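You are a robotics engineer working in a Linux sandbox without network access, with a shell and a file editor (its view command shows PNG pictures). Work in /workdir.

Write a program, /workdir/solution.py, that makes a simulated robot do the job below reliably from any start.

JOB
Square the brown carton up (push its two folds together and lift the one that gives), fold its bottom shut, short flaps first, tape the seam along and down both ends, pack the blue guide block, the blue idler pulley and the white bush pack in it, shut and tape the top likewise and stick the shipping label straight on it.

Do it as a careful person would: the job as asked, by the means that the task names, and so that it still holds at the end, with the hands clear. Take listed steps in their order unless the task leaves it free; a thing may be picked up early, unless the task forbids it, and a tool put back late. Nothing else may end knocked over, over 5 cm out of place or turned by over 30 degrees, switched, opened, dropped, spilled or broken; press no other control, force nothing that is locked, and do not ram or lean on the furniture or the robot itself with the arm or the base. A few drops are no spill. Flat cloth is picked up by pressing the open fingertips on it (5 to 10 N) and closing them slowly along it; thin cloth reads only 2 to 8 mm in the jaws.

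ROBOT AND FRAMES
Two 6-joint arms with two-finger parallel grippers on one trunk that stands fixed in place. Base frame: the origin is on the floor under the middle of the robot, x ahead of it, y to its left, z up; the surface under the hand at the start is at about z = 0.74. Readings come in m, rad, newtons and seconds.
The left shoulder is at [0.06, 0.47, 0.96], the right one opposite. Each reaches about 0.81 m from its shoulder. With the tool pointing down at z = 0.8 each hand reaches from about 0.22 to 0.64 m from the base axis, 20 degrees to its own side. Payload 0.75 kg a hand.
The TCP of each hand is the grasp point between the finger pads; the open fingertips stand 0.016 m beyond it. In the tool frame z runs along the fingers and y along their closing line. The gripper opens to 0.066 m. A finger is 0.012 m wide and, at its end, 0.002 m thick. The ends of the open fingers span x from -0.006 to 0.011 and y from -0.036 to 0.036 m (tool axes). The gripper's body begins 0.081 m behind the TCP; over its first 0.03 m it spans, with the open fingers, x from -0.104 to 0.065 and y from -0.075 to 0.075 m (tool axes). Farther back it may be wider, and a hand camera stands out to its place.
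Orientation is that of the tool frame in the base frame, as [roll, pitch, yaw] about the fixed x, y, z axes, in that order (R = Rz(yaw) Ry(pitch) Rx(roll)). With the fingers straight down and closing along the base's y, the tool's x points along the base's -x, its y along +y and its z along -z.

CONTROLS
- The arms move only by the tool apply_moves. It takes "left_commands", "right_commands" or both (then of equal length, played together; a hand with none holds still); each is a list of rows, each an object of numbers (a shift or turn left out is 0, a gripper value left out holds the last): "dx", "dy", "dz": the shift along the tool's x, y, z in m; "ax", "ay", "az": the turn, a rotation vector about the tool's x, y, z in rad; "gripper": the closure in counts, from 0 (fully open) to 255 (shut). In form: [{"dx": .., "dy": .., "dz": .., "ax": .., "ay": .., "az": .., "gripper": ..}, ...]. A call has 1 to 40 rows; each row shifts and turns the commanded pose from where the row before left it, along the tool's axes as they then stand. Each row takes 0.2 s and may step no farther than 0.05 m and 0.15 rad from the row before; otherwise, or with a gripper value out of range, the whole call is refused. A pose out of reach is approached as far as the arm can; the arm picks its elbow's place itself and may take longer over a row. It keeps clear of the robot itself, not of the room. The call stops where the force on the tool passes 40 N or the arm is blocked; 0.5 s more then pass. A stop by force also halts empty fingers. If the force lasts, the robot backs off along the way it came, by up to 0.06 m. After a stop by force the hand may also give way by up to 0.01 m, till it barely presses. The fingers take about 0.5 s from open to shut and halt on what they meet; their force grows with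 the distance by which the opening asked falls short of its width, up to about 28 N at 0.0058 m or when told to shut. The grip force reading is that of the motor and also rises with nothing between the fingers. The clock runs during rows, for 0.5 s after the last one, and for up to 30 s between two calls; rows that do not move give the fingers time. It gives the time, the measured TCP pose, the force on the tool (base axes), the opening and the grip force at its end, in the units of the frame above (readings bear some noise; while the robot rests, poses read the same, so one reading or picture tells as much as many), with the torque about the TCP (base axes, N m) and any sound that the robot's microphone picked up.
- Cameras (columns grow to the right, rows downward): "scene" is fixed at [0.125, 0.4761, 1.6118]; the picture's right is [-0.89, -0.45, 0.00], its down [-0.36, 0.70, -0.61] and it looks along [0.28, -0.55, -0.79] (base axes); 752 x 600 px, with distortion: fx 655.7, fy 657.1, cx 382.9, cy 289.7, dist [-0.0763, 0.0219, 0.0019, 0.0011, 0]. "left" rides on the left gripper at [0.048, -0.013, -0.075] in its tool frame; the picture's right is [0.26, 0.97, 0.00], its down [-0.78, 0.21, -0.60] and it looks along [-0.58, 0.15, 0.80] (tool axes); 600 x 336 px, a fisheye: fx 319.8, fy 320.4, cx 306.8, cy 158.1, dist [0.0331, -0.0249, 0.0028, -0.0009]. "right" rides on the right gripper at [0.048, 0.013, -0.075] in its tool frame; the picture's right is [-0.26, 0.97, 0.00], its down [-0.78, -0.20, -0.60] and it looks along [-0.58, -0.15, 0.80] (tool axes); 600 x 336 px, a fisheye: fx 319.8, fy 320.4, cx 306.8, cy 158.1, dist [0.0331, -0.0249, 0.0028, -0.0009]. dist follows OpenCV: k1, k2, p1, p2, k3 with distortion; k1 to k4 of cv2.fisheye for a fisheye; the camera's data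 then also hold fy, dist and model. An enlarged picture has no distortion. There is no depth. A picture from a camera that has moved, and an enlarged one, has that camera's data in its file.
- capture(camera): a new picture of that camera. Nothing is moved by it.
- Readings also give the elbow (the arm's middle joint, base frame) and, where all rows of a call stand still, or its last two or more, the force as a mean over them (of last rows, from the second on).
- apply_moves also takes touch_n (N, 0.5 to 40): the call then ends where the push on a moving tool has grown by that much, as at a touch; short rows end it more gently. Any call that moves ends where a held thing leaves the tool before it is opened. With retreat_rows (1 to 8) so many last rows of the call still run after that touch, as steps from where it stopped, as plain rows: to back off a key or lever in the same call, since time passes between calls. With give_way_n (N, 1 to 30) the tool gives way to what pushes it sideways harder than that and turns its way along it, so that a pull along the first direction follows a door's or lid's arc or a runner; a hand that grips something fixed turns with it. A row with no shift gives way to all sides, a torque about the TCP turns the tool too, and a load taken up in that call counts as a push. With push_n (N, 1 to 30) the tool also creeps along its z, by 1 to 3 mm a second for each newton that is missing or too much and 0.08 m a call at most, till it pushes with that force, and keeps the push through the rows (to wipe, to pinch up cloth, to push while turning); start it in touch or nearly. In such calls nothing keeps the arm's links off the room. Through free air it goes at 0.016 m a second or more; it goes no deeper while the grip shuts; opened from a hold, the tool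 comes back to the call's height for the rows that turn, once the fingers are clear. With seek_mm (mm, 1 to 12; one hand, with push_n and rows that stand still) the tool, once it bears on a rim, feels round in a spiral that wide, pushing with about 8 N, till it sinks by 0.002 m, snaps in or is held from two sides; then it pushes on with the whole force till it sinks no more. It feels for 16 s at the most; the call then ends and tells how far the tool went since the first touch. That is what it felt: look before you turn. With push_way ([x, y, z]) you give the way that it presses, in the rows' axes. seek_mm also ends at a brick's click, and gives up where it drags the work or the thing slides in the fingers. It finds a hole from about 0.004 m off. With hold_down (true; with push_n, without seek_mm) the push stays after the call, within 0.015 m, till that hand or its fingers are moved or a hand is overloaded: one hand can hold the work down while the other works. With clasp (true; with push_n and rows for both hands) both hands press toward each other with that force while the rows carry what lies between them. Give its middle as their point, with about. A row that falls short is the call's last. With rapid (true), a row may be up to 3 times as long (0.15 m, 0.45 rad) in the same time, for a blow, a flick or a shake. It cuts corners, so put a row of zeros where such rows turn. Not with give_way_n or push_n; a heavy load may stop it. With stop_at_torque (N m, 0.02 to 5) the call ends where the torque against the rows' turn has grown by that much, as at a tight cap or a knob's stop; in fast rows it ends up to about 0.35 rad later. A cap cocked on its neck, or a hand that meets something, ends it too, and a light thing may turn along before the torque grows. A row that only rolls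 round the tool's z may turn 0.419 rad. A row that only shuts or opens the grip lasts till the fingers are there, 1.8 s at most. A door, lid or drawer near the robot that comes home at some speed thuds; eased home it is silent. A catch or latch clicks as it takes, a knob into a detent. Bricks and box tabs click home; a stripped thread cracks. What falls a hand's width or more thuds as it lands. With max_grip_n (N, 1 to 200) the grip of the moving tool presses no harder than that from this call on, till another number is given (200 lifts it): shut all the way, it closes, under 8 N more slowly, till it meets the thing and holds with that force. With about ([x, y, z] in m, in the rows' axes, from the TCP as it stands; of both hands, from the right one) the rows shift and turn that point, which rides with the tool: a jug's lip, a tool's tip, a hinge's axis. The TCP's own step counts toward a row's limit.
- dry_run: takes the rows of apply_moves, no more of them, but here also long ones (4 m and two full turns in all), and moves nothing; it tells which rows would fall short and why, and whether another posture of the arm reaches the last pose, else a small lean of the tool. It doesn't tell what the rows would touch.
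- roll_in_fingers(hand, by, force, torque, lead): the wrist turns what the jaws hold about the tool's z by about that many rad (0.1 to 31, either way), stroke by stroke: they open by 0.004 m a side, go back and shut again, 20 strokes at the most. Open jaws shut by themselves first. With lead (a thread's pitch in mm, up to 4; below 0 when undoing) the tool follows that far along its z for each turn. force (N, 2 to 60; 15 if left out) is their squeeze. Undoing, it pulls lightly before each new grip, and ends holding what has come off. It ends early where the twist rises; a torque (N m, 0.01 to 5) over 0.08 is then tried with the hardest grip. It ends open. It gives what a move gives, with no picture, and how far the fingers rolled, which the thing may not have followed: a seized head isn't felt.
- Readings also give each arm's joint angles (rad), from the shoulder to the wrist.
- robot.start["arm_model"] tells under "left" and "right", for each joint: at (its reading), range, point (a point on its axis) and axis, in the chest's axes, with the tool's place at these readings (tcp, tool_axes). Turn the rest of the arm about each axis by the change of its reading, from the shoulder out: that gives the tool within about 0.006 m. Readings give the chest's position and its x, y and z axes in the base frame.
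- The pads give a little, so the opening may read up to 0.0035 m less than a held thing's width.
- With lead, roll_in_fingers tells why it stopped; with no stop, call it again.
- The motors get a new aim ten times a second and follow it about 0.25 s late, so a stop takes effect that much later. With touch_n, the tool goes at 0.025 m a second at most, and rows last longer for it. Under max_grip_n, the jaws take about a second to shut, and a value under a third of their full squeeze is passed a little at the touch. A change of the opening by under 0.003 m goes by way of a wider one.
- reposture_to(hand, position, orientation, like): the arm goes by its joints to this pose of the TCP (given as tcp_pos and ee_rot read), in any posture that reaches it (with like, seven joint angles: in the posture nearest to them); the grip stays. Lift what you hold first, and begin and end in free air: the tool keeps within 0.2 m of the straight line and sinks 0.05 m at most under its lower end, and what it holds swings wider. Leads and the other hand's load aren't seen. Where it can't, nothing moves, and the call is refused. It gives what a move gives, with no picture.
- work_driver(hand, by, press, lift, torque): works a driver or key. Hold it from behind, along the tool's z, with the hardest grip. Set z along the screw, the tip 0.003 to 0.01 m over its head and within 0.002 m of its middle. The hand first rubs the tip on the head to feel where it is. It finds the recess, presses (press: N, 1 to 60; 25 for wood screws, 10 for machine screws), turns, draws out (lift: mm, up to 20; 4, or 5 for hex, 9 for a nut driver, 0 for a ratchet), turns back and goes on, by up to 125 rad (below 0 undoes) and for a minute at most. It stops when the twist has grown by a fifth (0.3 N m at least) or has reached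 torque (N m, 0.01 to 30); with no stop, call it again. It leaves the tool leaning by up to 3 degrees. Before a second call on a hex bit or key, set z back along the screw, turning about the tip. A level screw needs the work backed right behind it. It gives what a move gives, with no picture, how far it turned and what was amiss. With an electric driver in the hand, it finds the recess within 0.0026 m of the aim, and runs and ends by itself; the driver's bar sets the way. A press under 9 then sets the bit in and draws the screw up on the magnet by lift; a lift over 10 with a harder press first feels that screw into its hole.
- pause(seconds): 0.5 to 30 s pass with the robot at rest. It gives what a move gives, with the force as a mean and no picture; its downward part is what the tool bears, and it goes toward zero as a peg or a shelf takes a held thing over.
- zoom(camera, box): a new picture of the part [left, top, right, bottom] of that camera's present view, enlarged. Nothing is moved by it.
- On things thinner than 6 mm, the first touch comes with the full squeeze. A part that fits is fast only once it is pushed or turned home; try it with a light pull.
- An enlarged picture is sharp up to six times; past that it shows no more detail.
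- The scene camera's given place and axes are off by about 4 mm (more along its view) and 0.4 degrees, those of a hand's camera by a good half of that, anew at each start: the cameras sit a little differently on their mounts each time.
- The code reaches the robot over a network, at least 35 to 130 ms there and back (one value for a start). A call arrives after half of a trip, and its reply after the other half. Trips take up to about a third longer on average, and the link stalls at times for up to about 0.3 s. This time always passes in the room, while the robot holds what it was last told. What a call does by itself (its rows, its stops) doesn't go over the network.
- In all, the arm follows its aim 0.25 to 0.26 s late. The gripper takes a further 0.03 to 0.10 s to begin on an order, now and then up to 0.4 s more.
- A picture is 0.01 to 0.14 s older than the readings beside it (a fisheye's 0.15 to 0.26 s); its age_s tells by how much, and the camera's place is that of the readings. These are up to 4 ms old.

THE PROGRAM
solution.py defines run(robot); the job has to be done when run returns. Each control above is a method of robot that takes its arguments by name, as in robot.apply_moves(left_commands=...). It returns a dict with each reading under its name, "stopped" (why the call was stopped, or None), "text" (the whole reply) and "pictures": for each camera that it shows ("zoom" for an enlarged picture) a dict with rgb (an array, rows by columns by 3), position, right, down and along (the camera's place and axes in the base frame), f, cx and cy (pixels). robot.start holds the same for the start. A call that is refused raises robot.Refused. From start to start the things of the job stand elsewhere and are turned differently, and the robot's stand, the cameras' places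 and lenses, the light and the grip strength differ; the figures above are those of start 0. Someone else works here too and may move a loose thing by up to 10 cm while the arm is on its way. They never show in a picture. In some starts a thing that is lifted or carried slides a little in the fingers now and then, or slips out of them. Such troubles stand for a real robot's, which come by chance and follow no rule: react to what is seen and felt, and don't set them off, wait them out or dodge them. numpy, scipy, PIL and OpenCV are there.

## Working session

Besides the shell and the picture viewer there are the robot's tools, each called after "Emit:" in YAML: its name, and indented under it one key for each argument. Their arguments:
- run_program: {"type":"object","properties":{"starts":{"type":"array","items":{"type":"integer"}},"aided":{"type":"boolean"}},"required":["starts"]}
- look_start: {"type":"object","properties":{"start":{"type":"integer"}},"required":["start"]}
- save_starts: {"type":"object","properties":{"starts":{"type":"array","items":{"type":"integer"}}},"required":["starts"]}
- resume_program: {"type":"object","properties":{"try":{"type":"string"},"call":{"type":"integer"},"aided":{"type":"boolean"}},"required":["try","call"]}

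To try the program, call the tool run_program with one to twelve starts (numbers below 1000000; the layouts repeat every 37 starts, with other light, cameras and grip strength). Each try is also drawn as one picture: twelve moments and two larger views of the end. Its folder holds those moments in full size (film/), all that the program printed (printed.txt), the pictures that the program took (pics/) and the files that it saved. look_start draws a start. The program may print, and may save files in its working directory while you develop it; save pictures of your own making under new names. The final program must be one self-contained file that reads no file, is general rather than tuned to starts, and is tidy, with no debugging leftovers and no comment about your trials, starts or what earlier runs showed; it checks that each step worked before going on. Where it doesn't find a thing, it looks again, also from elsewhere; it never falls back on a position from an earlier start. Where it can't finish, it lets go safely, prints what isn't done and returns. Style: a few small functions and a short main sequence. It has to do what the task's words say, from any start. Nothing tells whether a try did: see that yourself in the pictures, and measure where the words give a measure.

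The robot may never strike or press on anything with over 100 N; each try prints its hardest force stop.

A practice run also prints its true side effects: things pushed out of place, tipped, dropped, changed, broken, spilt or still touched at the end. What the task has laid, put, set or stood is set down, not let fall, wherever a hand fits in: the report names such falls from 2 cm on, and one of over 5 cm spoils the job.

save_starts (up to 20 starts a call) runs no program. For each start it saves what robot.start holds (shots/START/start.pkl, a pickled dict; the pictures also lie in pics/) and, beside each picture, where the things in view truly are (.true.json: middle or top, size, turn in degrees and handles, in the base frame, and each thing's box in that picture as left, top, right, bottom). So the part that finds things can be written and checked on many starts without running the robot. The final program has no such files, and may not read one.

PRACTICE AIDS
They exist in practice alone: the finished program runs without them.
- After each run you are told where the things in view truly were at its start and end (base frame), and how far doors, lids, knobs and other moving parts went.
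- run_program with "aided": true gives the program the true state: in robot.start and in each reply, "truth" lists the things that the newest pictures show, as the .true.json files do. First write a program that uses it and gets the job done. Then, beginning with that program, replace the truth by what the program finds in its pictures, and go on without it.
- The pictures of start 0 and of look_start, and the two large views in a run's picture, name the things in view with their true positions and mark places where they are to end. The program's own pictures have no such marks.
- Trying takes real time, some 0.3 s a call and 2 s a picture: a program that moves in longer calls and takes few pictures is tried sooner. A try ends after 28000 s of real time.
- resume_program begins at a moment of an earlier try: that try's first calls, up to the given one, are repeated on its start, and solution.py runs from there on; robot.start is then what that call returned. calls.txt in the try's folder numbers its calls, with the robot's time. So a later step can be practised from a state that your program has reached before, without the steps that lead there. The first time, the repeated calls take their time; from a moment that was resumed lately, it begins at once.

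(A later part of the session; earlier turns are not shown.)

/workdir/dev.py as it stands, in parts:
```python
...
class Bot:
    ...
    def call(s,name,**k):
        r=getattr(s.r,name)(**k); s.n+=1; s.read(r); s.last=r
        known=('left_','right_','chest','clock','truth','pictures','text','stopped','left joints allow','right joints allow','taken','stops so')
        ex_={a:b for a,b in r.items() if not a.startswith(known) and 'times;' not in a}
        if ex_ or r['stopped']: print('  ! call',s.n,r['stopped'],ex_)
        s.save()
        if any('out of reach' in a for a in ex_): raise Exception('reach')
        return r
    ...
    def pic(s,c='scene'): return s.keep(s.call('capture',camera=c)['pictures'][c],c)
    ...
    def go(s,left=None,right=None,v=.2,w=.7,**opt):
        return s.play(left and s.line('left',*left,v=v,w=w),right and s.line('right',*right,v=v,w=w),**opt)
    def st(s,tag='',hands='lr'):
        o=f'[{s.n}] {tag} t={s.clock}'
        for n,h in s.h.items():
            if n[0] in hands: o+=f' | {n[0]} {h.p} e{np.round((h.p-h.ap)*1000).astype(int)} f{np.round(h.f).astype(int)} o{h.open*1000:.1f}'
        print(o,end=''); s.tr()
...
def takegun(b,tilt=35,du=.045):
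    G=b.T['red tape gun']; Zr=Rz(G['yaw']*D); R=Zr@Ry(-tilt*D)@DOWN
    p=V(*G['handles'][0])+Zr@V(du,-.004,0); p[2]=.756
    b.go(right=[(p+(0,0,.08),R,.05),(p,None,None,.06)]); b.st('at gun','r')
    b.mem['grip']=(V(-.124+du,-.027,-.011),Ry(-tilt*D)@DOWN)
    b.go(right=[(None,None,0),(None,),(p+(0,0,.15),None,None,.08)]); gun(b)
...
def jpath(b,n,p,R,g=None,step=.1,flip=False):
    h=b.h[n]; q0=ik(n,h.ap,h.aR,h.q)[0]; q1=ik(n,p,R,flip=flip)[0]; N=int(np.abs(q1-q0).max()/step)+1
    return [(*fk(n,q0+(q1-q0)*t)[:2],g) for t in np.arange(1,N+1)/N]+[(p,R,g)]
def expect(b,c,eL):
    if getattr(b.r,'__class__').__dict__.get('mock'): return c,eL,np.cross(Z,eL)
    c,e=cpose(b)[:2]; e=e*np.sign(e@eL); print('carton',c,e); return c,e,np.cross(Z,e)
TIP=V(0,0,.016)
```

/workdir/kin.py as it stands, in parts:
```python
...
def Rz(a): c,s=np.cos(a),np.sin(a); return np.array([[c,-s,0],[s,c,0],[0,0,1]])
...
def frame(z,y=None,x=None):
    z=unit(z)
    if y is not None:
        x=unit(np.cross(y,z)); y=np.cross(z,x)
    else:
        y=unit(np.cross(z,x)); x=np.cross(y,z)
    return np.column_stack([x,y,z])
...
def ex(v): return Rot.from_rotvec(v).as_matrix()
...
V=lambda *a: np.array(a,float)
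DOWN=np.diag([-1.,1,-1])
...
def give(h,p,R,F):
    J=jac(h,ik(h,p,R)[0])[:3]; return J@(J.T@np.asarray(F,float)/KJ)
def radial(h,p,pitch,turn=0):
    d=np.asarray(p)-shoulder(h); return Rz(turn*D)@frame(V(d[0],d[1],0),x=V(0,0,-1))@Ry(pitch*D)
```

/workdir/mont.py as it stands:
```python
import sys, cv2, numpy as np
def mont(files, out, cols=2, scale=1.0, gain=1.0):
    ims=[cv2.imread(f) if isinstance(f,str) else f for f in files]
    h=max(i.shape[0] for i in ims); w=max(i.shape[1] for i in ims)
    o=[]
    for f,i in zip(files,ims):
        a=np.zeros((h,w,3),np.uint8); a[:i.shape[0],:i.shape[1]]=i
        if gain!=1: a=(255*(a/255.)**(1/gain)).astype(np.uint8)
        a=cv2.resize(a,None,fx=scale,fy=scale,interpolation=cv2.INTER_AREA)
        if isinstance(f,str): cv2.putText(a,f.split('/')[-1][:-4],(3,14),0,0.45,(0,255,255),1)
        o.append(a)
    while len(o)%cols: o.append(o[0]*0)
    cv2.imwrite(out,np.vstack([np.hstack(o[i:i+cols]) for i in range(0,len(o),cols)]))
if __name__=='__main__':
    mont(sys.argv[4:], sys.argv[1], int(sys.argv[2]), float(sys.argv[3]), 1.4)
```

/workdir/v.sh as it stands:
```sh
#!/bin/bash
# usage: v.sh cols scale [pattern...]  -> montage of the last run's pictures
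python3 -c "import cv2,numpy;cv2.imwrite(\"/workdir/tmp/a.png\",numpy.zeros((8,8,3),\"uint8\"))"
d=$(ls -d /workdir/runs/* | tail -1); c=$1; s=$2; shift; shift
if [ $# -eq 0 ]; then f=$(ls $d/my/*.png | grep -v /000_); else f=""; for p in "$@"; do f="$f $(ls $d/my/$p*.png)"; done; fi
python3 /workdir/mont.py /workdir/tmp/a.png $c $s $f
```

View /workdir/start0/pics/000_scene.png

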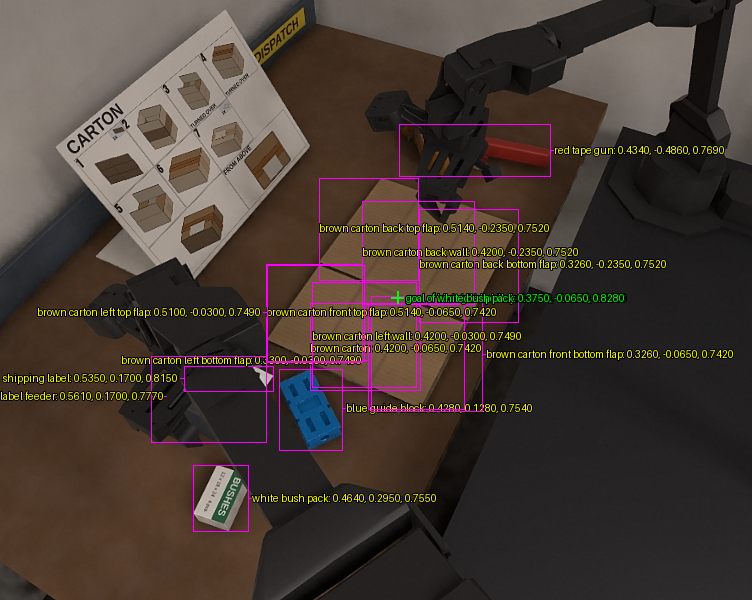

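```bash
cd /workdir && ls runs/032_start14 runs/032_start14/my runs/032_start14/film tmp pics | head -120; ./v.sh 2 1
```

```text
pics:

runs/032_start14:
calls.txt
film
film.png
my
pics
printed.txt
solution.py
state.pkl

runs/032_start14/film:
00_184s.png
01_184s.png
02_193s.png
03_193s.png
04_204s.png
05_204s.png
06_213s.png
07_213s.png
08_225s.png
09_225s.png
10_225s.png
11_225s.png

runs/032_start14/my:
104_scene.pkl
104_scene.png
112_scene.pkl
112_scene.png

tmp:
a.png
b.png
g.py
g2.py
k.py
m0.png
m1.png
m2.png
my
plan.py
state.pkl
```

View /workdir/tmp/a.png

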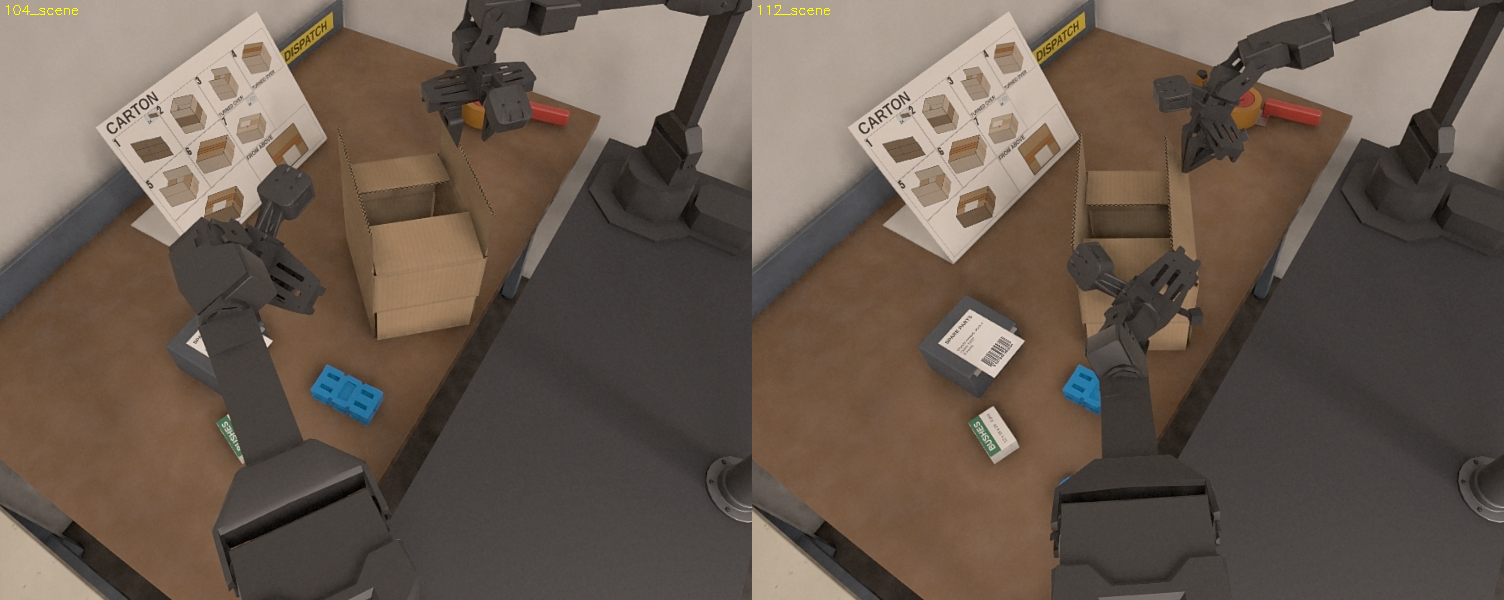

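```bash
cd /workdir && cat > solution.py <<'E'
import sys; sys.path.insert(0,'/workdir')
from dev import *
def run(robot):
    b=Bot(robot,('032_start14',104))
    c,d,e=expect(b,V(.38,-.13,.876),Rz(-45*D)@-X)   # d: toward the left end, e: toward the near/right side
    top=c+Z*.05
    def push(n,R,s,a,r=.068,up=0,F=3,along=0):
        t=a*D; p=top+d*along+s*e*.087+r*(Z*np.cos(t)-s*e*np.sin(t))+Z*up-R@TIP
        return (p+give(n,p,R,F*(-s*e*np.cos(t)-Z*np.sin(t))),R,0)
    RH=frame(-Z*np.cos(8*D)-e*np.sin(8*D),x=e); A=top+e*.005-Z*.027-RH@TIP
    RL=radial('left',c,45,-20)
    P2=lambda a,**k: push('left',RL,-1,a,along=.05,**k)
    b.go(right=[(A+(0,0,.14),RH,.066),(A,None,None,.08)],left=jpath(b,'left',*P2(-25,up=.06,F=0))+[P2(-20,F=0)]); b.st(); b.pic()
    for a in (15,30,45):
        b.go(left=[P2(t) for t in (a-8,a)],v=.04); b.st(a,'l')
    b.pic()
    b.go(right=[(A+(0,0,.14)+e*.02,)]); b.st()
    b.go(left=[P2(60),P2(75,r=.06),P2(90,r=.055,F=10)],v=.05); b.st('','l')
    RR=radial('right',c,60)
    P1=lambda a,**k: push('right',RR,1,a,along=-.02,**k)
    b.go(right=[P1(-30,up=.06,F=0),P1(-20,F=0)]); b.pic()
    for a in range(0,91,30):
        b.go(right=[P1(t,r=.07-t/6000) for t in (a-15,a)],v=.05); b.st(a,'r')
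        if b.last['stopped'] or np.linalg.norm(b.Rr.f)>20: return
    b.call('pause',seconds=2); b.pic()
    b.go(left=[(b.L.ap+(0,0,.12),)],right=[(b.Rr.ap+(0,0,.12),)],v=.1); b.st(); b.pic()
E
python3 mock.py 032_start14 104
```

```text
mock ok
```

Emit:
resume_program:
  try: "032_start14"
  call: 104
  aided: true

```text
start 14: the program ran to its end; ended at 219 s after 18 calls; force stops 0; side effects: none; picture: runs/033_start14/film.png
truly, at the start (base frame, m): brown carton middle [0.42, -0.065, 0.742], turned -90.0 degrees; blue guide block middle [0.345, 0.125, 0.754], turned -87.0 degrees; brown carton inside top [0.375, -0.065, 0.828], turned -90.0 degrees; blue idler pulley middle [0.286, 0.278, 0.753], turned -169.0 degrees; white bush pack middle [0.446, 0.267, 0.755], turned -21.0 degrees; shipping label middle [0.535, 0.17, 0.815], turned -90.0 degrees; brown carton left bottom flap middle [0.33, -0.03, 0.749], turned to 0.0 degrees (shut 90.0, open 0.0); brown carton front bottom flap middle [0.326, -0.065, 0.742], turned to 0.0 degrees (shut 90.0, open 0.0); brown carton left wall middle [0.42, -0.03, 0.749], turned to 2.0 degrees (shut 90.0, open 0.0); brown carton back bottom flap middle [0.326, -0.235, 0.752], turned to 0.0 degrees (shut 90.0, open 0.0); label feeder middle [0.561, 0.17, 0.777], turned -90.0 degrees; brown carton back wall middle [0.42, -0.235, 0.752], turned to 178.0 degrees (shut 90.0, open 0.0); brown carton left top flap middle [0.51, -0.03, 0.749], turned to 0.0 degrees (shut 90.0, open 0.0); brown carton front top flap middle [0.514, -0.065, 0.742], turned to 0.0 degrees (shut 90.0, open 0.0); brown carton back top flap middle [0.514, -0.235, 0.752], turned to 0.0 degrees (shut 90.0, open 0.0)
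truly, at the end (base frame, m): brown carton middle [0.311, -0.233, 0.876], turned -30.0 degrees; blue guide block middle [0.345, 0.125, 0.754], turned -87.0 degrees; brown carton inside top [0.354, -0.158, 0.921], turned -30.0 degrees; blue idler pulley middle [0.286, 0.278, 0.753], turned -169.0 degrees; white bush pack middle [0.446, 0.267, 0.755], turned -21.0 degrees; shipping label middle [0.535, 0.17, 0.815], turned -90.0 degrees; brown carton back bottom flap middle [0.401, -0.087, 0.97], turned to 3.7 degrees (shut 90.0, open 0.0); brown carton front bottom flap middle [0.312, -0.232, 0.97], turned to 1.4 degrees (shut 90.0, open 0.0); brown carton right bottom flap middle [0.426, -0.197, 0.93], turned to 80.5 degrees (shut 90.0, open 0.0); brown carton left bottom flap middle [0.287, -0.12, 0.931], turned to 79.8 degrees (shut 90.0, open 0.0); brown carton back wall middle [0.402, -0.085, 0.876], turned to 91.8 degrees (shut 90.0, open 0.0); brown carton left wall middle [0.251, -0.098, 0.876], turned to 88.2 degrees (shut 90.0, open 0.0); brown carton right wall middle [0.462, -0.22, 0.876], turned to 88.2 degrees (shut 90.0, open 0.0); brown carton back top flap middle [0.402, -0.086, 0.783], turned to 1.4 degrees (shut 90.0, open 0.0); brown carton left top flap middle [0.251, -0.098, 0.787], turned to -0.0 degrees (shut 90.0, open 0.0); brown carton front top flap middle [0.311, -0.233, 0.783], turned to -0.2 degrees (shut 90.0, open 0.0)
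truly, parts that move: brown carton left bottom flap turns from 90 (shut) to 0 (open) degrees: 0 at the start, 0 to 99.1 on the way, 79.8 at the end; brown carton front bottom flap turns from 90 (shut) to 0 (open) degrees: 0 at the start, -1.4 to 11.5 on the way, 1.4 at the end; brown carton left wall turns from 90 (shut) to 0 (open) degrees: 2 at the start, 2 to 89.5 on the way, 88.2 at the end; brown carton back bottom flap turns from 90 (shut) to 0 (open) degrees: 0 at the start, -1.4 to 16.7 on the way, 3.7 at the end; brown carton back wall turns from 90 (shut) to 0 (open) degrees: 178 at the start, 90.5 to 178 on the way, 91.8 at the end; brown carton left top flap turns from 90 (shut) to 0 (open) degrees: 0 at the start, 0 to 0 on the way, -0 at the end; brown carton front top flap turns from 90 (shut) to 0 (open) degrees: 0 at the start, -1.5 to 2.3 on the way, -0.2 at the end; brown carton back top flap turns from 90 (shut) to 0 (open) degrees: 0 at the start, -0.8 to 2 on the way, 1.4 at the end
carton [ 0.384 -0.134  0.876] [-0.707  0.707  0.   ]
[105]  t=197.7 | l [ 0.426 -0.008  1.005] e[1 1 4] f[0 1 1] o0.0 | r [ 0.381 -0.136  0.924] e[ 2  3 10] f[0 0 2] o64.7 || C[0.324, -0.194, 0.876] y-45 t90 bb=-1 bt=1 fb=0 ft=0 lb=97 lw=87 rb=99 rw=87
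[107] 15 t=200.0 | l [ 0.403 -0.034  1.003] e[18 12  1] f[1 4 1] o0.0 || C[0.324, -0.194, 0.876] y-45 t90 bb=9 bt=1 fb=0 lb=98 lw=87 rb=100 rw=87
[108] 30 t=201.4 | l [ 0.401 -0.04   0.999] e[27 16  5] f[4 5 3] o0.0 || C[0.323, -0.195, 0.876] y-45 t90 bb=13 bt=1 fb=0 ft=0 lb=98 lw=87 rb=100 rw=87
[109] 45 t=202.7 | l [ 0.4   -0.045  0.989] e[34 19  7] f[4 3 4] o0.0 || C[0.323, -0.197, 0.876] y-44 t90 bb=16 bt=0 fb=0 ft=0 lb=99 lw=87 rb=101 rw=87
[111]  t=204.3 | l [ 0.368 -0.064  0.985] e[3 0 3] f[0 0 2] o0.0 | r [ 0.367 -0.151  1.046] e[ 2  2 -9] f[ 1  1 -2] o66.1 || C[0.307, -0.239, 0.876] y-32 t90 bb=3 bt=0 fb=0 ft=1 lb=79 lw=88 rb=82 rw=88
[112]  t=206.3 | l [ 0.37  -0.059  0.921] e[4 1 2] f[ 0 -1  1] o0.0 || C[0.305, -0.244, 0.876] y-32 t90 bb=3 bt=0 fb=0 ft=2 lb=79 lw=88 rb=82 rw=88
[115] 0 t=209.5 | r [ 0.328 -0.218  1.01 ] e[-4 -4 -1] f[-2 -2 -1] o0.0 || C[0.304, -0.245, 0.876] y-32 t90 bb=3 bt=0 fb=0 ft=2 lb=79 lw=88 rb=82 rw=88
[116] 30 t=210.9 | r [ 0.351 -0.197  0.996] e[-4 -5  0] f[-2 -2  0] o0.0 || C[0.304, -0.245, 0.876] y-32 t90 bb=3 bt=0 fb=0 ft=2 lb=79 lw=88 rb=82 rw=88
[117] 60 t=212.4 | r [ 0.365 -0.179  0.98 ] e[-3  0 12] f[-3 -2 14] o0.0 || C[0.305, -0.243, 0.876] y-32 t90 bb=3 bt=1 fb=3 ft=0 lb=79 lw=88 rb=81 rw=88
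[118] 90 t=213.8 | r [ 0.372 -0.173  0.958] e[ 3  4 22] f[-1  0 19] o0.0 || C[0.313, -0.233, 0.876] y-31 t90 bb=3 bt=2 fb=11 ft=-1 lb=80 lw=89 rb=80 rw=89
[121]  t=218.4 | l [ 0.369 -0.058  1.017] e[  3   3 -22] f[ 0 -1 -1] o0.0 | r [ 0.367 -0.18   1.049] e[-2 -2 -7] f[ 0  0 -2] o0.0 || C[0.311, -0.233, 0.876] y-30 t90 bb=3 bt=1 fb=1 ft=0 lb=79 lw=88 rb=80 rw=88
```

```bash
cd /workdir && ./v.sh 3 .7
```

```text
(no output)
```

View /workdir/tmp/a.png

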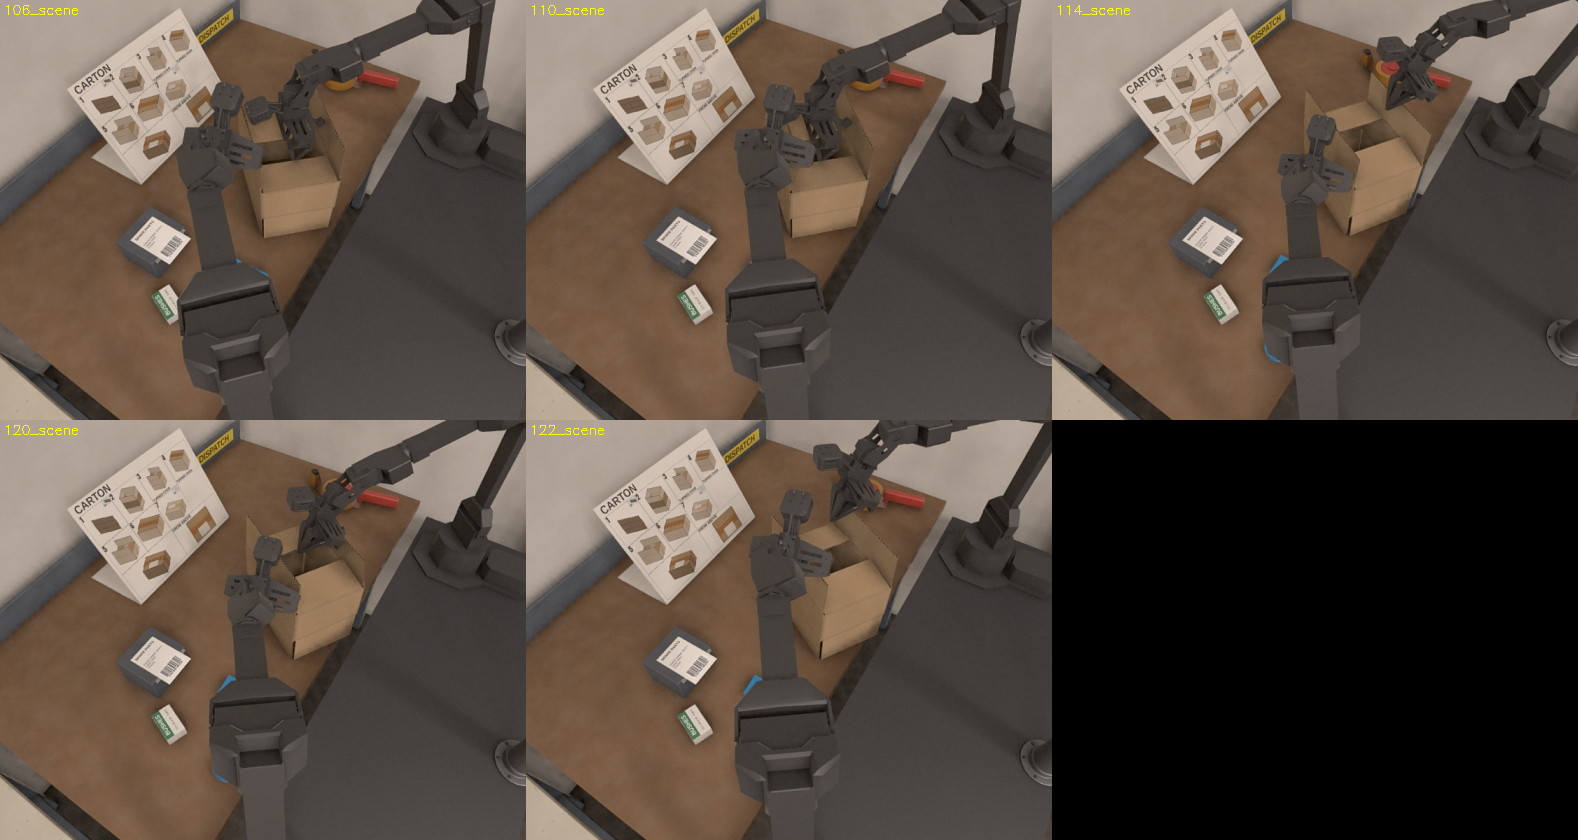

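```bash
cd /workdir
cat > solution.py <<'E'
import sys; sys.path.insert(0,'/workdir')
from dev import *
def run(robot):
    b=Bot(robot,('032_start14',104))
    c,d,e=expect(b,V(.38,-.13,.876),Rz(-45*D)@-X)   # d: toward the left end, e: toward the near/right side
    top=c+Z*.05
    def push(n,R,s,a,r=.068,up=0,F=8,along=0):
        t=a*D; p=top+d*along+s*e*.087+r*(Z*np.cos(t)-s*e*np.sin(t))+Z*up-R@TIP
        return (p+give(n,p,R,F*(-s*e*np.cos(t)-Z*np.sin(t))),R,0)
    def PL(a,back=0,g=None,side=-1,pitch=25,F=None):
        H=top+e*side*.086; R0=frame(-d*np.cos(pitch*D)-Z*np.sin(pitch*D),x=-Z); p0=H+d*.09+Z*.04-R0@TIP-R0[:,2]*back
        M=ex(d*side*a*D); p=H+M@(p0-H); R=M@R0; return (p+give('left',p,R,-Z*4*(a>0) if F is None else F),R,g)
    RH=frame(-Z*np.cos(8*D)-e*np.sin(8*D),x=e); A=top+e*.005-Z*.027-RH@TIP
    b.go(right=[(A+(0,0,.14),RH,.066),(A,None,None,.08)],left=jpath(b,'left',*PL(0,back=.08,g=.04),flip=True)); print(b.L.q)
    b.go(left=[(*PL(0),.06),(None,None,0),(None,)]); b.st()
    b.go(left=[PL(a) for a in (10,20,30,40)],w=.4); b.st(); b.pic()
    b.go(right=[(A+(0,0,.14)+e*.02,)])
    RR=radial('right',c,60)
    P1=lambda a,**k: push('right',RR,1,a,along=-.0,**k)
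    b.go(left=[PL(a) for a in (50,60,70)]+[PL(80,F=-12*Z)],right=[P1(-30,up=.06,F=0),P1(-20,F=0)],w=.4); b.st(); b.pic()
    for a in range(15,91,15):
        b.go(right=[P1(a,r=.07-a/6000)],v=.05); b.st(a,'r')
        if b.last['stopped'] or np.linalg.norm(b.Rr.f)>25: return
    b.call('pause',seconds=2); b.pic()
    b.go(left=[PL(a) for a in (70,60,50)]+[PL(45,F=0*Z),(None,None,.03),(None,),PL(45,back=.08,F=0*Z)],w=.4); b.st()
    b.go(right=[P1(70,F=0),P1(50,F=0),P1(40,F=0,up=.06)],v=.1); b.st(); b.pic()
E
python3 mock.py 032_start14 104
```

```text
mock ok
```

Emit:
resume_program:
  try: "032_start14"
  call: 104
  aided: true

```text
start 14: the program ran to its end; ended at 224 s after 18 calls; force stops 0; side effects: none; picture: runs/034_start14/film.png
truly, at the start (base frame, m): brown carton middle [0.42, -0.065, 0.742], turned -90.0 degrees; blue guide block middle [0.345, 0.125, 0.754], turned -87.0 degrees; brown carton inside top [0.375, -0.065, 0.828], turned -90.0 degrees; blue idler pulley middle [0.286, 0.278, 0.753], turned -169.0 degrees; white bush pack middle [0.446, 0.267, 0.755], turned -21.0 degrees; shipping label middle [0.535, 0.17, 0.815], turned -90.0 degrees; brown carton left bottom flap middle [0.33, -0.03, 0.749], turned to 0.0 degrees (shut 90.0, open 0.0); brown carton front bottom flap middle [0.326, -0.065, 0.742], turned to 0.0 degrees (shut 90.0, open 0.0); brown carton left wall middle [0.42, -0.03, 0.749], turned to 2.0 degrees (shut 90.0, open 0.0); brown carton back bottom flap middle [0.326, -0.235, 0.752], turned to 0.0 degrees (shut 90.0, open 0.0); label feeder middle [0.561, 0.17, 0.777], turned -90.0 degrees; brown carton back wall middle [0.42, -0.235, 0.752], turned to 178.0 degrees (shut 90.0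, open 0.0); brown carton left top flap middle [0.51, -0.03, 0.749], turned to 0.0 degrees (shut 90.0, open 0.0); brown carton front top flap middle [0.514, -0.065, 0.742], turned to 0.0 degrees (shut 90.0, open 0.0); brown carton back top flap middle [0.514, -0.235, 0.752], turned to 0.0 degrees (shut 90.0, open 0.0)
truly, at the end (base frame, m): brown carton middle [0.389, -0.167, 0.876], turned -32.0 degrees; blue guide block middle [0.345, 0.125, 0.754], turned -87.0 degrees; blue idler pulley middle [0.286, 0.278, 0.753], turned -169.0 degrees; white bush pack middle [0.446, 0.267, 0.755], turned -21.0 degrees; shipping label middle [0.535, 0.17, 0.815], turned -90.0 degrees; brown carton front bottom flap middle [0.39, -0.166, 0.97], turned to 1.3 degrees (shut 90.0, open 0.0); brown carton left wall middle [0.334, -0.03, 0.876], turned to 87.8 degrees (shut 90.0, open 0.0); brown carton left bottom flap middle [0.37, -0.054, 0.927], turned to 84.8 degrees (shut 90.0, open 0.0); brown carton back bottom flap middle [0.47, -0.049, 0.958], turned to 44.9 degrees (shut 90.0, open 0.0); brown carton right bottom flap middle [0.505, -0.136, 0.924], turned to 88.7 degrees (shut 90.0, open 0.0); brown carton left top flap middle [0.334, -0.03, 0.786], turned to -0.0 degrees (shut 90.0, open 0.0); brown carton back wall middle [0.486, -0.023, 0.876], turned to 92.2 degrees (shut 90.0, open 0.0); brown carton right wall middle [0.541, -0.16, 0.876], turned to 87.8 degrees (shut 90.0, open 0.0); brown carton front top flap middle [0.388, -0.168, 0.783], turned to -1.4 degrees (shut 90.0, open 0.0); brown carton back top flap middle [0.484, -0.026, 0.783], turned to 5.1 degrees (shut 90.0, open 0.0); brown carton right top flap middle [0.541, -0.16, 0.786], turned to -0.0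 degrees (shut 90.0, open 0.0)
truly, parts that move: brown carton left bottom flap turns from 90 (shut) to 0 (open) degrees: 0 at the start, 0 to 98.1 on the way, 84.8 at the end; brown carton front bottom flap turns from 90 (shut) to 0 (open) degrees: 0 at the start, -1.4 to 5.1 on the way, 1.3 at the end; brown carton left wall turns from 90 (shut) to 0 (open) degrees: 2 at the start, 2 to 88.8 on the way, 87.8 at the end; brown carton back bottom flap turns from 90 (shut) to 0 (open) degrees: 0 at the start, -1.8 to 78.4 on the way, 44.9 at the end; brown carton back wall turns from 90 (shut) to 0 (open) degrees: 178 at the start, 91.2 to 178 on the way, 92.2 at the end; brown carton left top flap turns from 90 (shut) to 0 (open) degrees: 0 at the start, 0 to 0 on the way, -0 at the end; brown carton front top flap turns from 90 (shut) to 0 (open) degrees: 0 at the start, -1.8 to 1.7 on the way, -1.4 at the end; brown carton back top flap turns from 90 (shut) to 0 (open) degrees: 0 at the start, -0.8 to 16.4 on the way, 5.1 at the end
carton [ 0.384 -0.134  0.876] [-0.707  0.707  0.   ]
[ 1.136  0.047  0.     2.126  1.201 -0.344 -1.04 ]
[106]  t=200.7 | l [0.367 0.001 0.972] e[-4  0 -1] f[-3  3  0] o2.9 | r [ 0.381 -0.136  0.923] e[2 3 9] f[0 0 2] o65.0 || C[0.325, -0.191, 0.876] y-46 t90 bb=-1 bt=1 fb=0 ft=0 lb=97 lw=88 rb=100 rw=88
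[107]  t=203.7 | l [ 0.348 -0.023  0.965] e[-1 -4 10] f[-2  2  8] o3.2 | r [ 0.381 -0.136  0.923] e[2 3 8] f[1 1 1] o65.3 || C[0.325, -0.192, 0.876] y-46 t90 bb=34 bt=1 fb=0 ft=0 lb=98 lw=88 rb=100 rw=88
[110]  t=208.3 | l [ 0.338 -0.031  0.935] e[ 0 -4 20] f[-2  3 14] o2.6 | r [ 0.301 -0.217  1.009] e[1 1 5] f[0 0 2] o0.0 || C[0.337, -0.187, 0.879] y-43 t90 bb=78 bt=5 fb=0 ft=0 lb=88 lw=88 rb=89 rw=88
[112] 15 t=210.1 | r [ 0.328 -0.191  1.006] e[-3 -3 -1] f[-4 -2 -1] o0.0 || C[0.337, -0.187, 0.879] y-43 t90 bb=78 bt=5 fb=1 ft=0 lb=88 lw=88 rb=89 rw=88
[113] 30 t=211.1 | r [ 0.336 -0.182  0.993] e[-5 -4 -2] f[-5 -4  0] o0.0 || C[0.346, -0.183, 0.879] y-42 t90 bb=77 bt=9 fb=4 ft=0 lb=88 lw=88 rb=89 rw=88
[114] 45 t=212.1 | r [ 0.343 -0.175  0.98 ] e[-6 -5  0] f[-5 -5  0] o0.0 || C[0.356, -0.179, 0.878] y-40 t91 bb=77 bt=13 fb=5 ft=0 lb=88 lw=88 rb=89 rw=88
[115] 60 t=213.1 | r [ 0.35  -0.169  0.967] e[-3 -3  3] f[-3 -4  1] o0.0 || C[0.373, -0.177, 0.878] y-35 t91 bb=78 bt=14 fb=5 ft=0 lb=88 lw=87 rb=89 rw=87
[116] 75 t=214.2 | r [ 0.355 -0.166  0.952] e[ 1 -1  5] f[-3 -4  2] o0.0 || C[0.385, -0.175, 0.878] y-32 t91 bb=78 bt=15 fb=3 ft=0 lb=88 lw=87 rb=89 rw=87
[117] 90 t=215.2 | r [ 0.356 -0.165  0.944] e[ 4  1 13] f[-2 -4 10] o0.0 || C[0.387, -0.174, 0.878] y-32 t91 bb=78 bt=16 fb=1 ft=-1 lb=88 lw=87 rb=89 rw=87
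[120]  t=221.8 | l [0.28  0.007 0.975] e[ 0 -5 -8] f[ 0 -4 -2] o30.2 | r [ 0.355 -0.166  0.939] e[2 0 8] f[0 0 1] o0.0 || C[0.389, -0.174, 0.876] y-31 t90 bb=45 fb=1 ft=-1 lb=84 lw=87 rb=88 rw=87
[121]  t=224.1 | l [0.28  0.009 0.975] e[ 0 -3 -8] f[ 1 -4 -2] o30.2 | r [ 0.346 -0.172  1.044] e[-1 -1 -7] f[ 1  0 -2] o0.0 || C[0.389, -0.167, 0.876] y-32 t90 bb=44 bt=5 fb=1 ft=-1 lb=84 lw=87 rb=88 rw=87
```

```bash
cd /workdir && ./v.sh 2 .8
```

```text
(no output)
```

View /workdir/tmp/a.png

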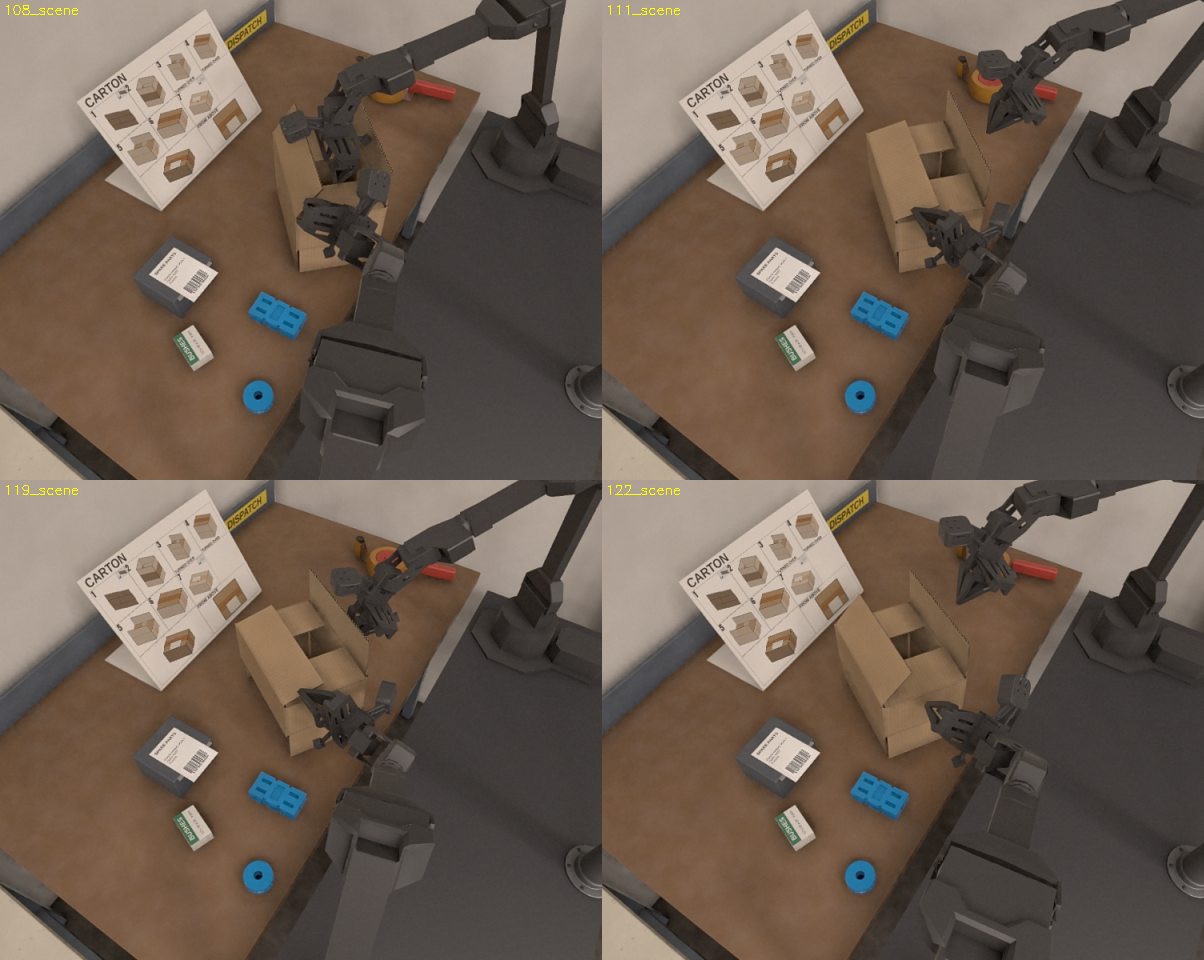

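```bash
cd /workdir
cat > solution.py <<'E'
import sys; sys.path.insert(0,'/workdir')
from dev import *
def run(robot):
    b=Bot(robot,('034_start14',110))
    c=V(.386,-.132,.876); d=Rz(-45*D)@-X; e=np.cross(Z,d)
    top=c+Z*.05
    def push(n,R,s,a,r=.068,up=0,F=8,along=0):
        t=a*D; p=top+d*along+s*e*.087+r*(Z*np.cos(t)-s*e*np.sin(t))+Z*up-R@TIP
        return (p+give(n,p,R,-F*Z),R,0)
    def PL(a,back=0,g=None,pitch=25,F=None):
        H=top+e*side*.086; R0=frame(-d*np.cos(pitch*D)-Z*np.sin(pitch*D),x=-Z); p0=H+d*.09+Z*.04-R0@TIP-R0[:,2]*back
        M=ex(d*side*a*D); p=H+M@(p0-H); R=M@R0; return (p+give('left',p,R,-Z*4*(a>0) if F is None else F),R,g)
    def release(): b.go(left=[PL(a) for a in (70,60,50)]+[PL(45,F=0*Z),(None,None,.03),(None,),PL(45,back=.08,F=0*Z)],w=.4); b.st('rel','l')
    side=-1; release(); b.pic()
    c,d,e=expect(b,c,d); top=c+Z*.05; side=1
    RR=radial('right',c,75); P1=lambda a,**k: push('right',RR,-1,a,along=-.03,**k)
    b.go(right=[(b.Rr.ap+Z*.04,),P1(40,r=.06,up=.06,F=0),P1(45,r=.06,F=0),P1(60,r=.06),P1(75,r=.06),P1(90,r=.06)],left=jpath(b,'left',*PL(0,back=.08,g=.04)),v=.1); b.st()
    c,d,e=expect(b,c,d); top=c+Z*.05
    b.go(left=[(*PL(0),.06),(None,None,0),(None,)]); b.st('','l')
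    b.go(left=[PL(a) for a in range(10,81,10)],w=.4); b.st('','l'); b.pic(); b.call('pause',seconds=2)
    release()
    RL=radial('left',c,45,12); p=top+d*.07-RL@TIP
    b.go(right=[P1(70,r=.06,F=0),P1(50,r=.06,F=0),P1(40,F=0,up=.08)],left=[(b.L.ap+Z*.06,)],v=.1); b.st('free',''); b.pic()
    c,d,e=expect(b,c,d); top=c+Z*.05; p=top+d*.07-RL@TIP
    b.go(left=jpath(b,'left',p+Z*.09,RL,.066)+[(p+give('left',p,RL,-14*Z),None,None,.06)],right=[((.35,-.55,1.),DOWN,.05)]); b.st('','l'); b.pic()
    takegun(b)
E
python3 mock.py 034_start14 110
```

```text
[20]Exception('ik left [ 0.269 -0.099  0.957] [ 1.3    0.441  0.     1.765 -2.373  0.358  3.128] 0.429')
```

```bash
cd /workdir && sed -i "s/\*PL(0,back=.08,g=.04)),v=.1)/*PL(0,back=.08,g=.04),flip=True),v=.1)/" solution.py && python3 mock.py 034_start14 110
```

```text
mock ok
```

Emit:
resume_program:
  try: "034_start14"
  call: 110
  aided: true

```text
start 14: the program crashed; ended at 236 s after 11 calls; force stops 0; side effects: none; picture: runs/035_start14/film.png
truly, at the start (base frame, m): brown carton middle [0.42, -0.065, 0.742], turned -90.0 degrees; blue guide block middle [0.345, 0.125, 0.754], turned -87.0 degrees; brown carton inside top [0.375, -0.065, 0.828], turned -90.0 degrees; blue idler pulley middle [0.286, 0.278, 0.753], turned -169.0 degrees; white bush pack middle [0.446, 0.267, 0.755], turned -21.0 degrees; shipping label middle [0.535, 0.17, 0.815], turned -90.0 degrees; brown carton left bottom flap middle [0.33, -0.03, 0.749], turned to 0.0 degrees (shut 90.0, open 0.0); brown carton front bottom flap middle [0.326, -0.065, 0.742], turned to 0.0 degrees (shut 90.0, open 0.0); brown carton left wall middle [0.42, -0.03, 0.749], turned to 2.0 degrees (shut 90.0, open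 0.0); brown carton back bottom flap middle [0.326, -0.235, 0.752], turned to 0.0 degrees (shut 90.0, open 0.0); label feeder middle [0.561, 0.17, 0.777], turned -90.0 degrees; brown carton back wall middle [0.42, -0.235, 0.752], turned to 178.0 degrees (shut 90.0, open 0.0); brown carton left top flap middle [0.51, -0.03, 0.749], turned to 0.0 degrees (shut 90.0, open 0.0); brown carton front top flap middle [0.514, -0.065, 0.742], turned to 0.0 degrees (shut 90.0, open 0.0); brown carton back top flap middle [0.514, -0.235, 0.752], turned to 0.0 degrees (shut 90.0, open 0.0)
truly, at the end (base frame, m): brown carton middle [0.327, -0.186, 0.876], turned -58.0 degrees; blue guide block middle [0.345, 0.125, 0.754], turned -87.0 degrees; brown carton inside top [0.401, -0.141, 0.921], turned -58.0 degrees; blue idler pulley middle [0.286, 0.278, 0.753], turned -169.0 degrees; white bush pack middle [0.446, 0.267, 0.755], turned -21.0 degrees; shipping label middle [0.535, 0.17, 0.815], turned -90.0 degrees; brown carton front bottom flap middle [0.345, -0.175, 0.965], turned to 29.7 degrees (shut 90.0, open 0.0); brown carton right bottom flap middle [0.439, -0.206, 0.924], turned to 88.4 degrees (shut 90.0, open 0.0); brown carton back bottom flap middle [0.442, -0.108, 0.953], turned to 53.0 degrees (shut 90.0, open 0.0); brown carton left bottom flap middle [0.359, -0.07, 0.924], turned to 88.9 degrees (shut 90.0, open 0.0); brown carton right wall middle [0.463, -0.242, 0.876], turned to 92.0 degrees (shut 90.0, open 0.0); brown carton left wall middle [0.335, -0.034, 0.876], turned to 92.0 degrees (shut 90.0, open 0.0); brown carton back wall middle [0.471, -0.09, 0.876], turned to 88.0 degrees (shut 90.0, open 0.0); brown carton left top flap middle [0.335, -0.034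, 0.787], turned to 0.0 degrees (shut 90.0, open 0.0); brown carton right top flap middle [0.463, -0.242, 0.787], turned to -0.0 degrees (shut 90.0, open 0.0); brown carton front top flap middle [0.327, -0.186, 0.783], turned to 0.6 degrees (shut 90.0, open 0.0)
truly, parts that move: brown carton left bottom flap turns from 90 (shut) to 0 (open) degrees: 0 at the start, 0 to 98.1 on the way, 88.9 at the end; brown carton front bottom flap turns from 90 (shut) to 0 (open) degrees: 0 at the start, -1.4 to 29.9 on the way, 29.7 at the end; brown carton left wall turns from 90 (shut) to 0 (open) degrees: 2 at the start, 2 to 92.1 on the way, 92 at the end; brown carton back bottom flap turns from 90 (shut) to 0 (open) degrees: 0 at the start, -1.8 to 90.3 on the way, 53 at the end; brown carton back wall turns from 90 (shut) to 0 (open) degrees: 178 at the start, 87.9 to 178 on the way, 88 at the end; brown carton left top flap turns from 90 (shut) to 0 (open) degrees: 0 at the start, 0 to 0 on the way, 0 at the end; brown carton front top flap turns from 90 (shut) to 0 (open) degrees: 0 at the start, -1 to 2.6 on the way, 0.6 at the end; brown carton back top flap turns from 90 (shut) to 0 (open) degrees: 0 at the start, -0.8 to 11.2 on the way, 0.3 at the end
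[111] rel t=212.1 | l [0.285 0.007 0.975] e[ 3 -7 -8] f[ 0 -3 -2] o29.6 || C[0.335, -0.191, 0.876] y-44 t90 bb=38 bt=1 fb=0 ft=0 lb=84 lw=88 rb=88 rw=88
carton [ 0.394 -0.13   0.876] [-0.722  0.692  0.   ]
[113]  t=216.7 | l [ 0.21  -0.067  1.001] e[ 3  3 -5] f[0 2 0] o39.7 | r [ 0.431 -0.131  0.948] e[ 3  5 16] f[ 0  1 14] o0.0 || C[0.345, -0.179, 0.876] y-44 t90 bb=90 bt=11 fb=0 ft=-1 lb=90 lw=87 rb=90 rw=87
carton [ 0.404 -0.118  0.883] [-0.722  0.692  0.   ]
[114]  t=219.8 | l [ 0.263 -0.106  0.978] e[-6  1 -2] f[-1  3  0] o2.9 || C[0.344, -0.176, 0.876] y-46 t90 bb=90 bt=9 fb=1 ft=0 lb=90 lw=87 rb=90 rw=87
  ! call 115 stopped in row 19 (left hand): the arm was blocked; the commanded pose is now the measured one {}
[115]  t=224.0 | l [ 0.276 -0.089  0.965] e[0 0 0] f[-1  2  3] o17.1 || C[0.342, -0.178, 0.876] y-53 t90 bb=90 bt=5 fb=9 ft=2 lb=90 lw=90 rb=90 rw=90
[118] rel t=231.5 | l [ 0.256 -0.018  0.987] e[ 1 -1 -3] f[ 1 -4 -1] o30.2 || C[0.326, -0.188, 0.876] y-58 t90 bb=88 bt=0 fb=29 ft=1 lb=89 lw=92 rb=89 rw=92
[119] free t=234.1 || C[0.327, -0.186, 0.876] y-58 t90 bb=53 bt=0 fb=29 ft=0 lb=88 lw=92 rb=88 rw=92
carton [ 0.399 -0.141  0.876] [-0.529  0.849  0.   ]
  ! call 121 None {'left hand out of reach, approached as far as the arm can': "row 3 (row 3: the arm can't take that pose from this posture; short by 0.005 m and 0.035 rad)"}
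Traceback (most recent call last):
  File "solution.py", line 25, in run
    b.go(left=jpath(b,'left',p+Z*.09,RL,.066)+[(p+give('left',p,RL,-14*Z),None,None,.06)],right=[((.35,-.55,1.),DOWN,.05)]); b.st('','l'); b.pic()
    ~~~~^^^^^^^^^^^^^^^^^^^^^^^^^^^^^^^^^^^^^^^^^^^^^^^^^^^^^^^^^^^^^^^^^^^^^^^^^^^^^^^^^^^^^^^^^^^^^^^^^^^^^^^^^^^^^^^^^^^
  File "/workdir/dev.py", line 82, in go
    return s.play(left and s.line('left',*left,v=v,w=w),right and s.line('right',*right,v=v,w=w),**opt)
           ~~~~~~^^^^^^^^^^^^^^^^^^^^^^^^^^^^^^^^^^^^^^^^^^^^^^^^^^^^^^^^^^^^^^^^^^^^^^^^^^^^^^^^^^^^^^
  File "/workdir/dev.py", line 65, in play
    r=s.call('apply_moves',**k,**opt)
  File "/workdir/dev.py", line 31, in call
    if any('out of reach' in a for a in ex_): raise Exception('reach')
                                              ^^^^^^^^^^^^^^^^^^^^^^^^
Exception: reach
```

```bash
cd /workdir && ./v.sh 2 .8
```

```text
(no output)
```

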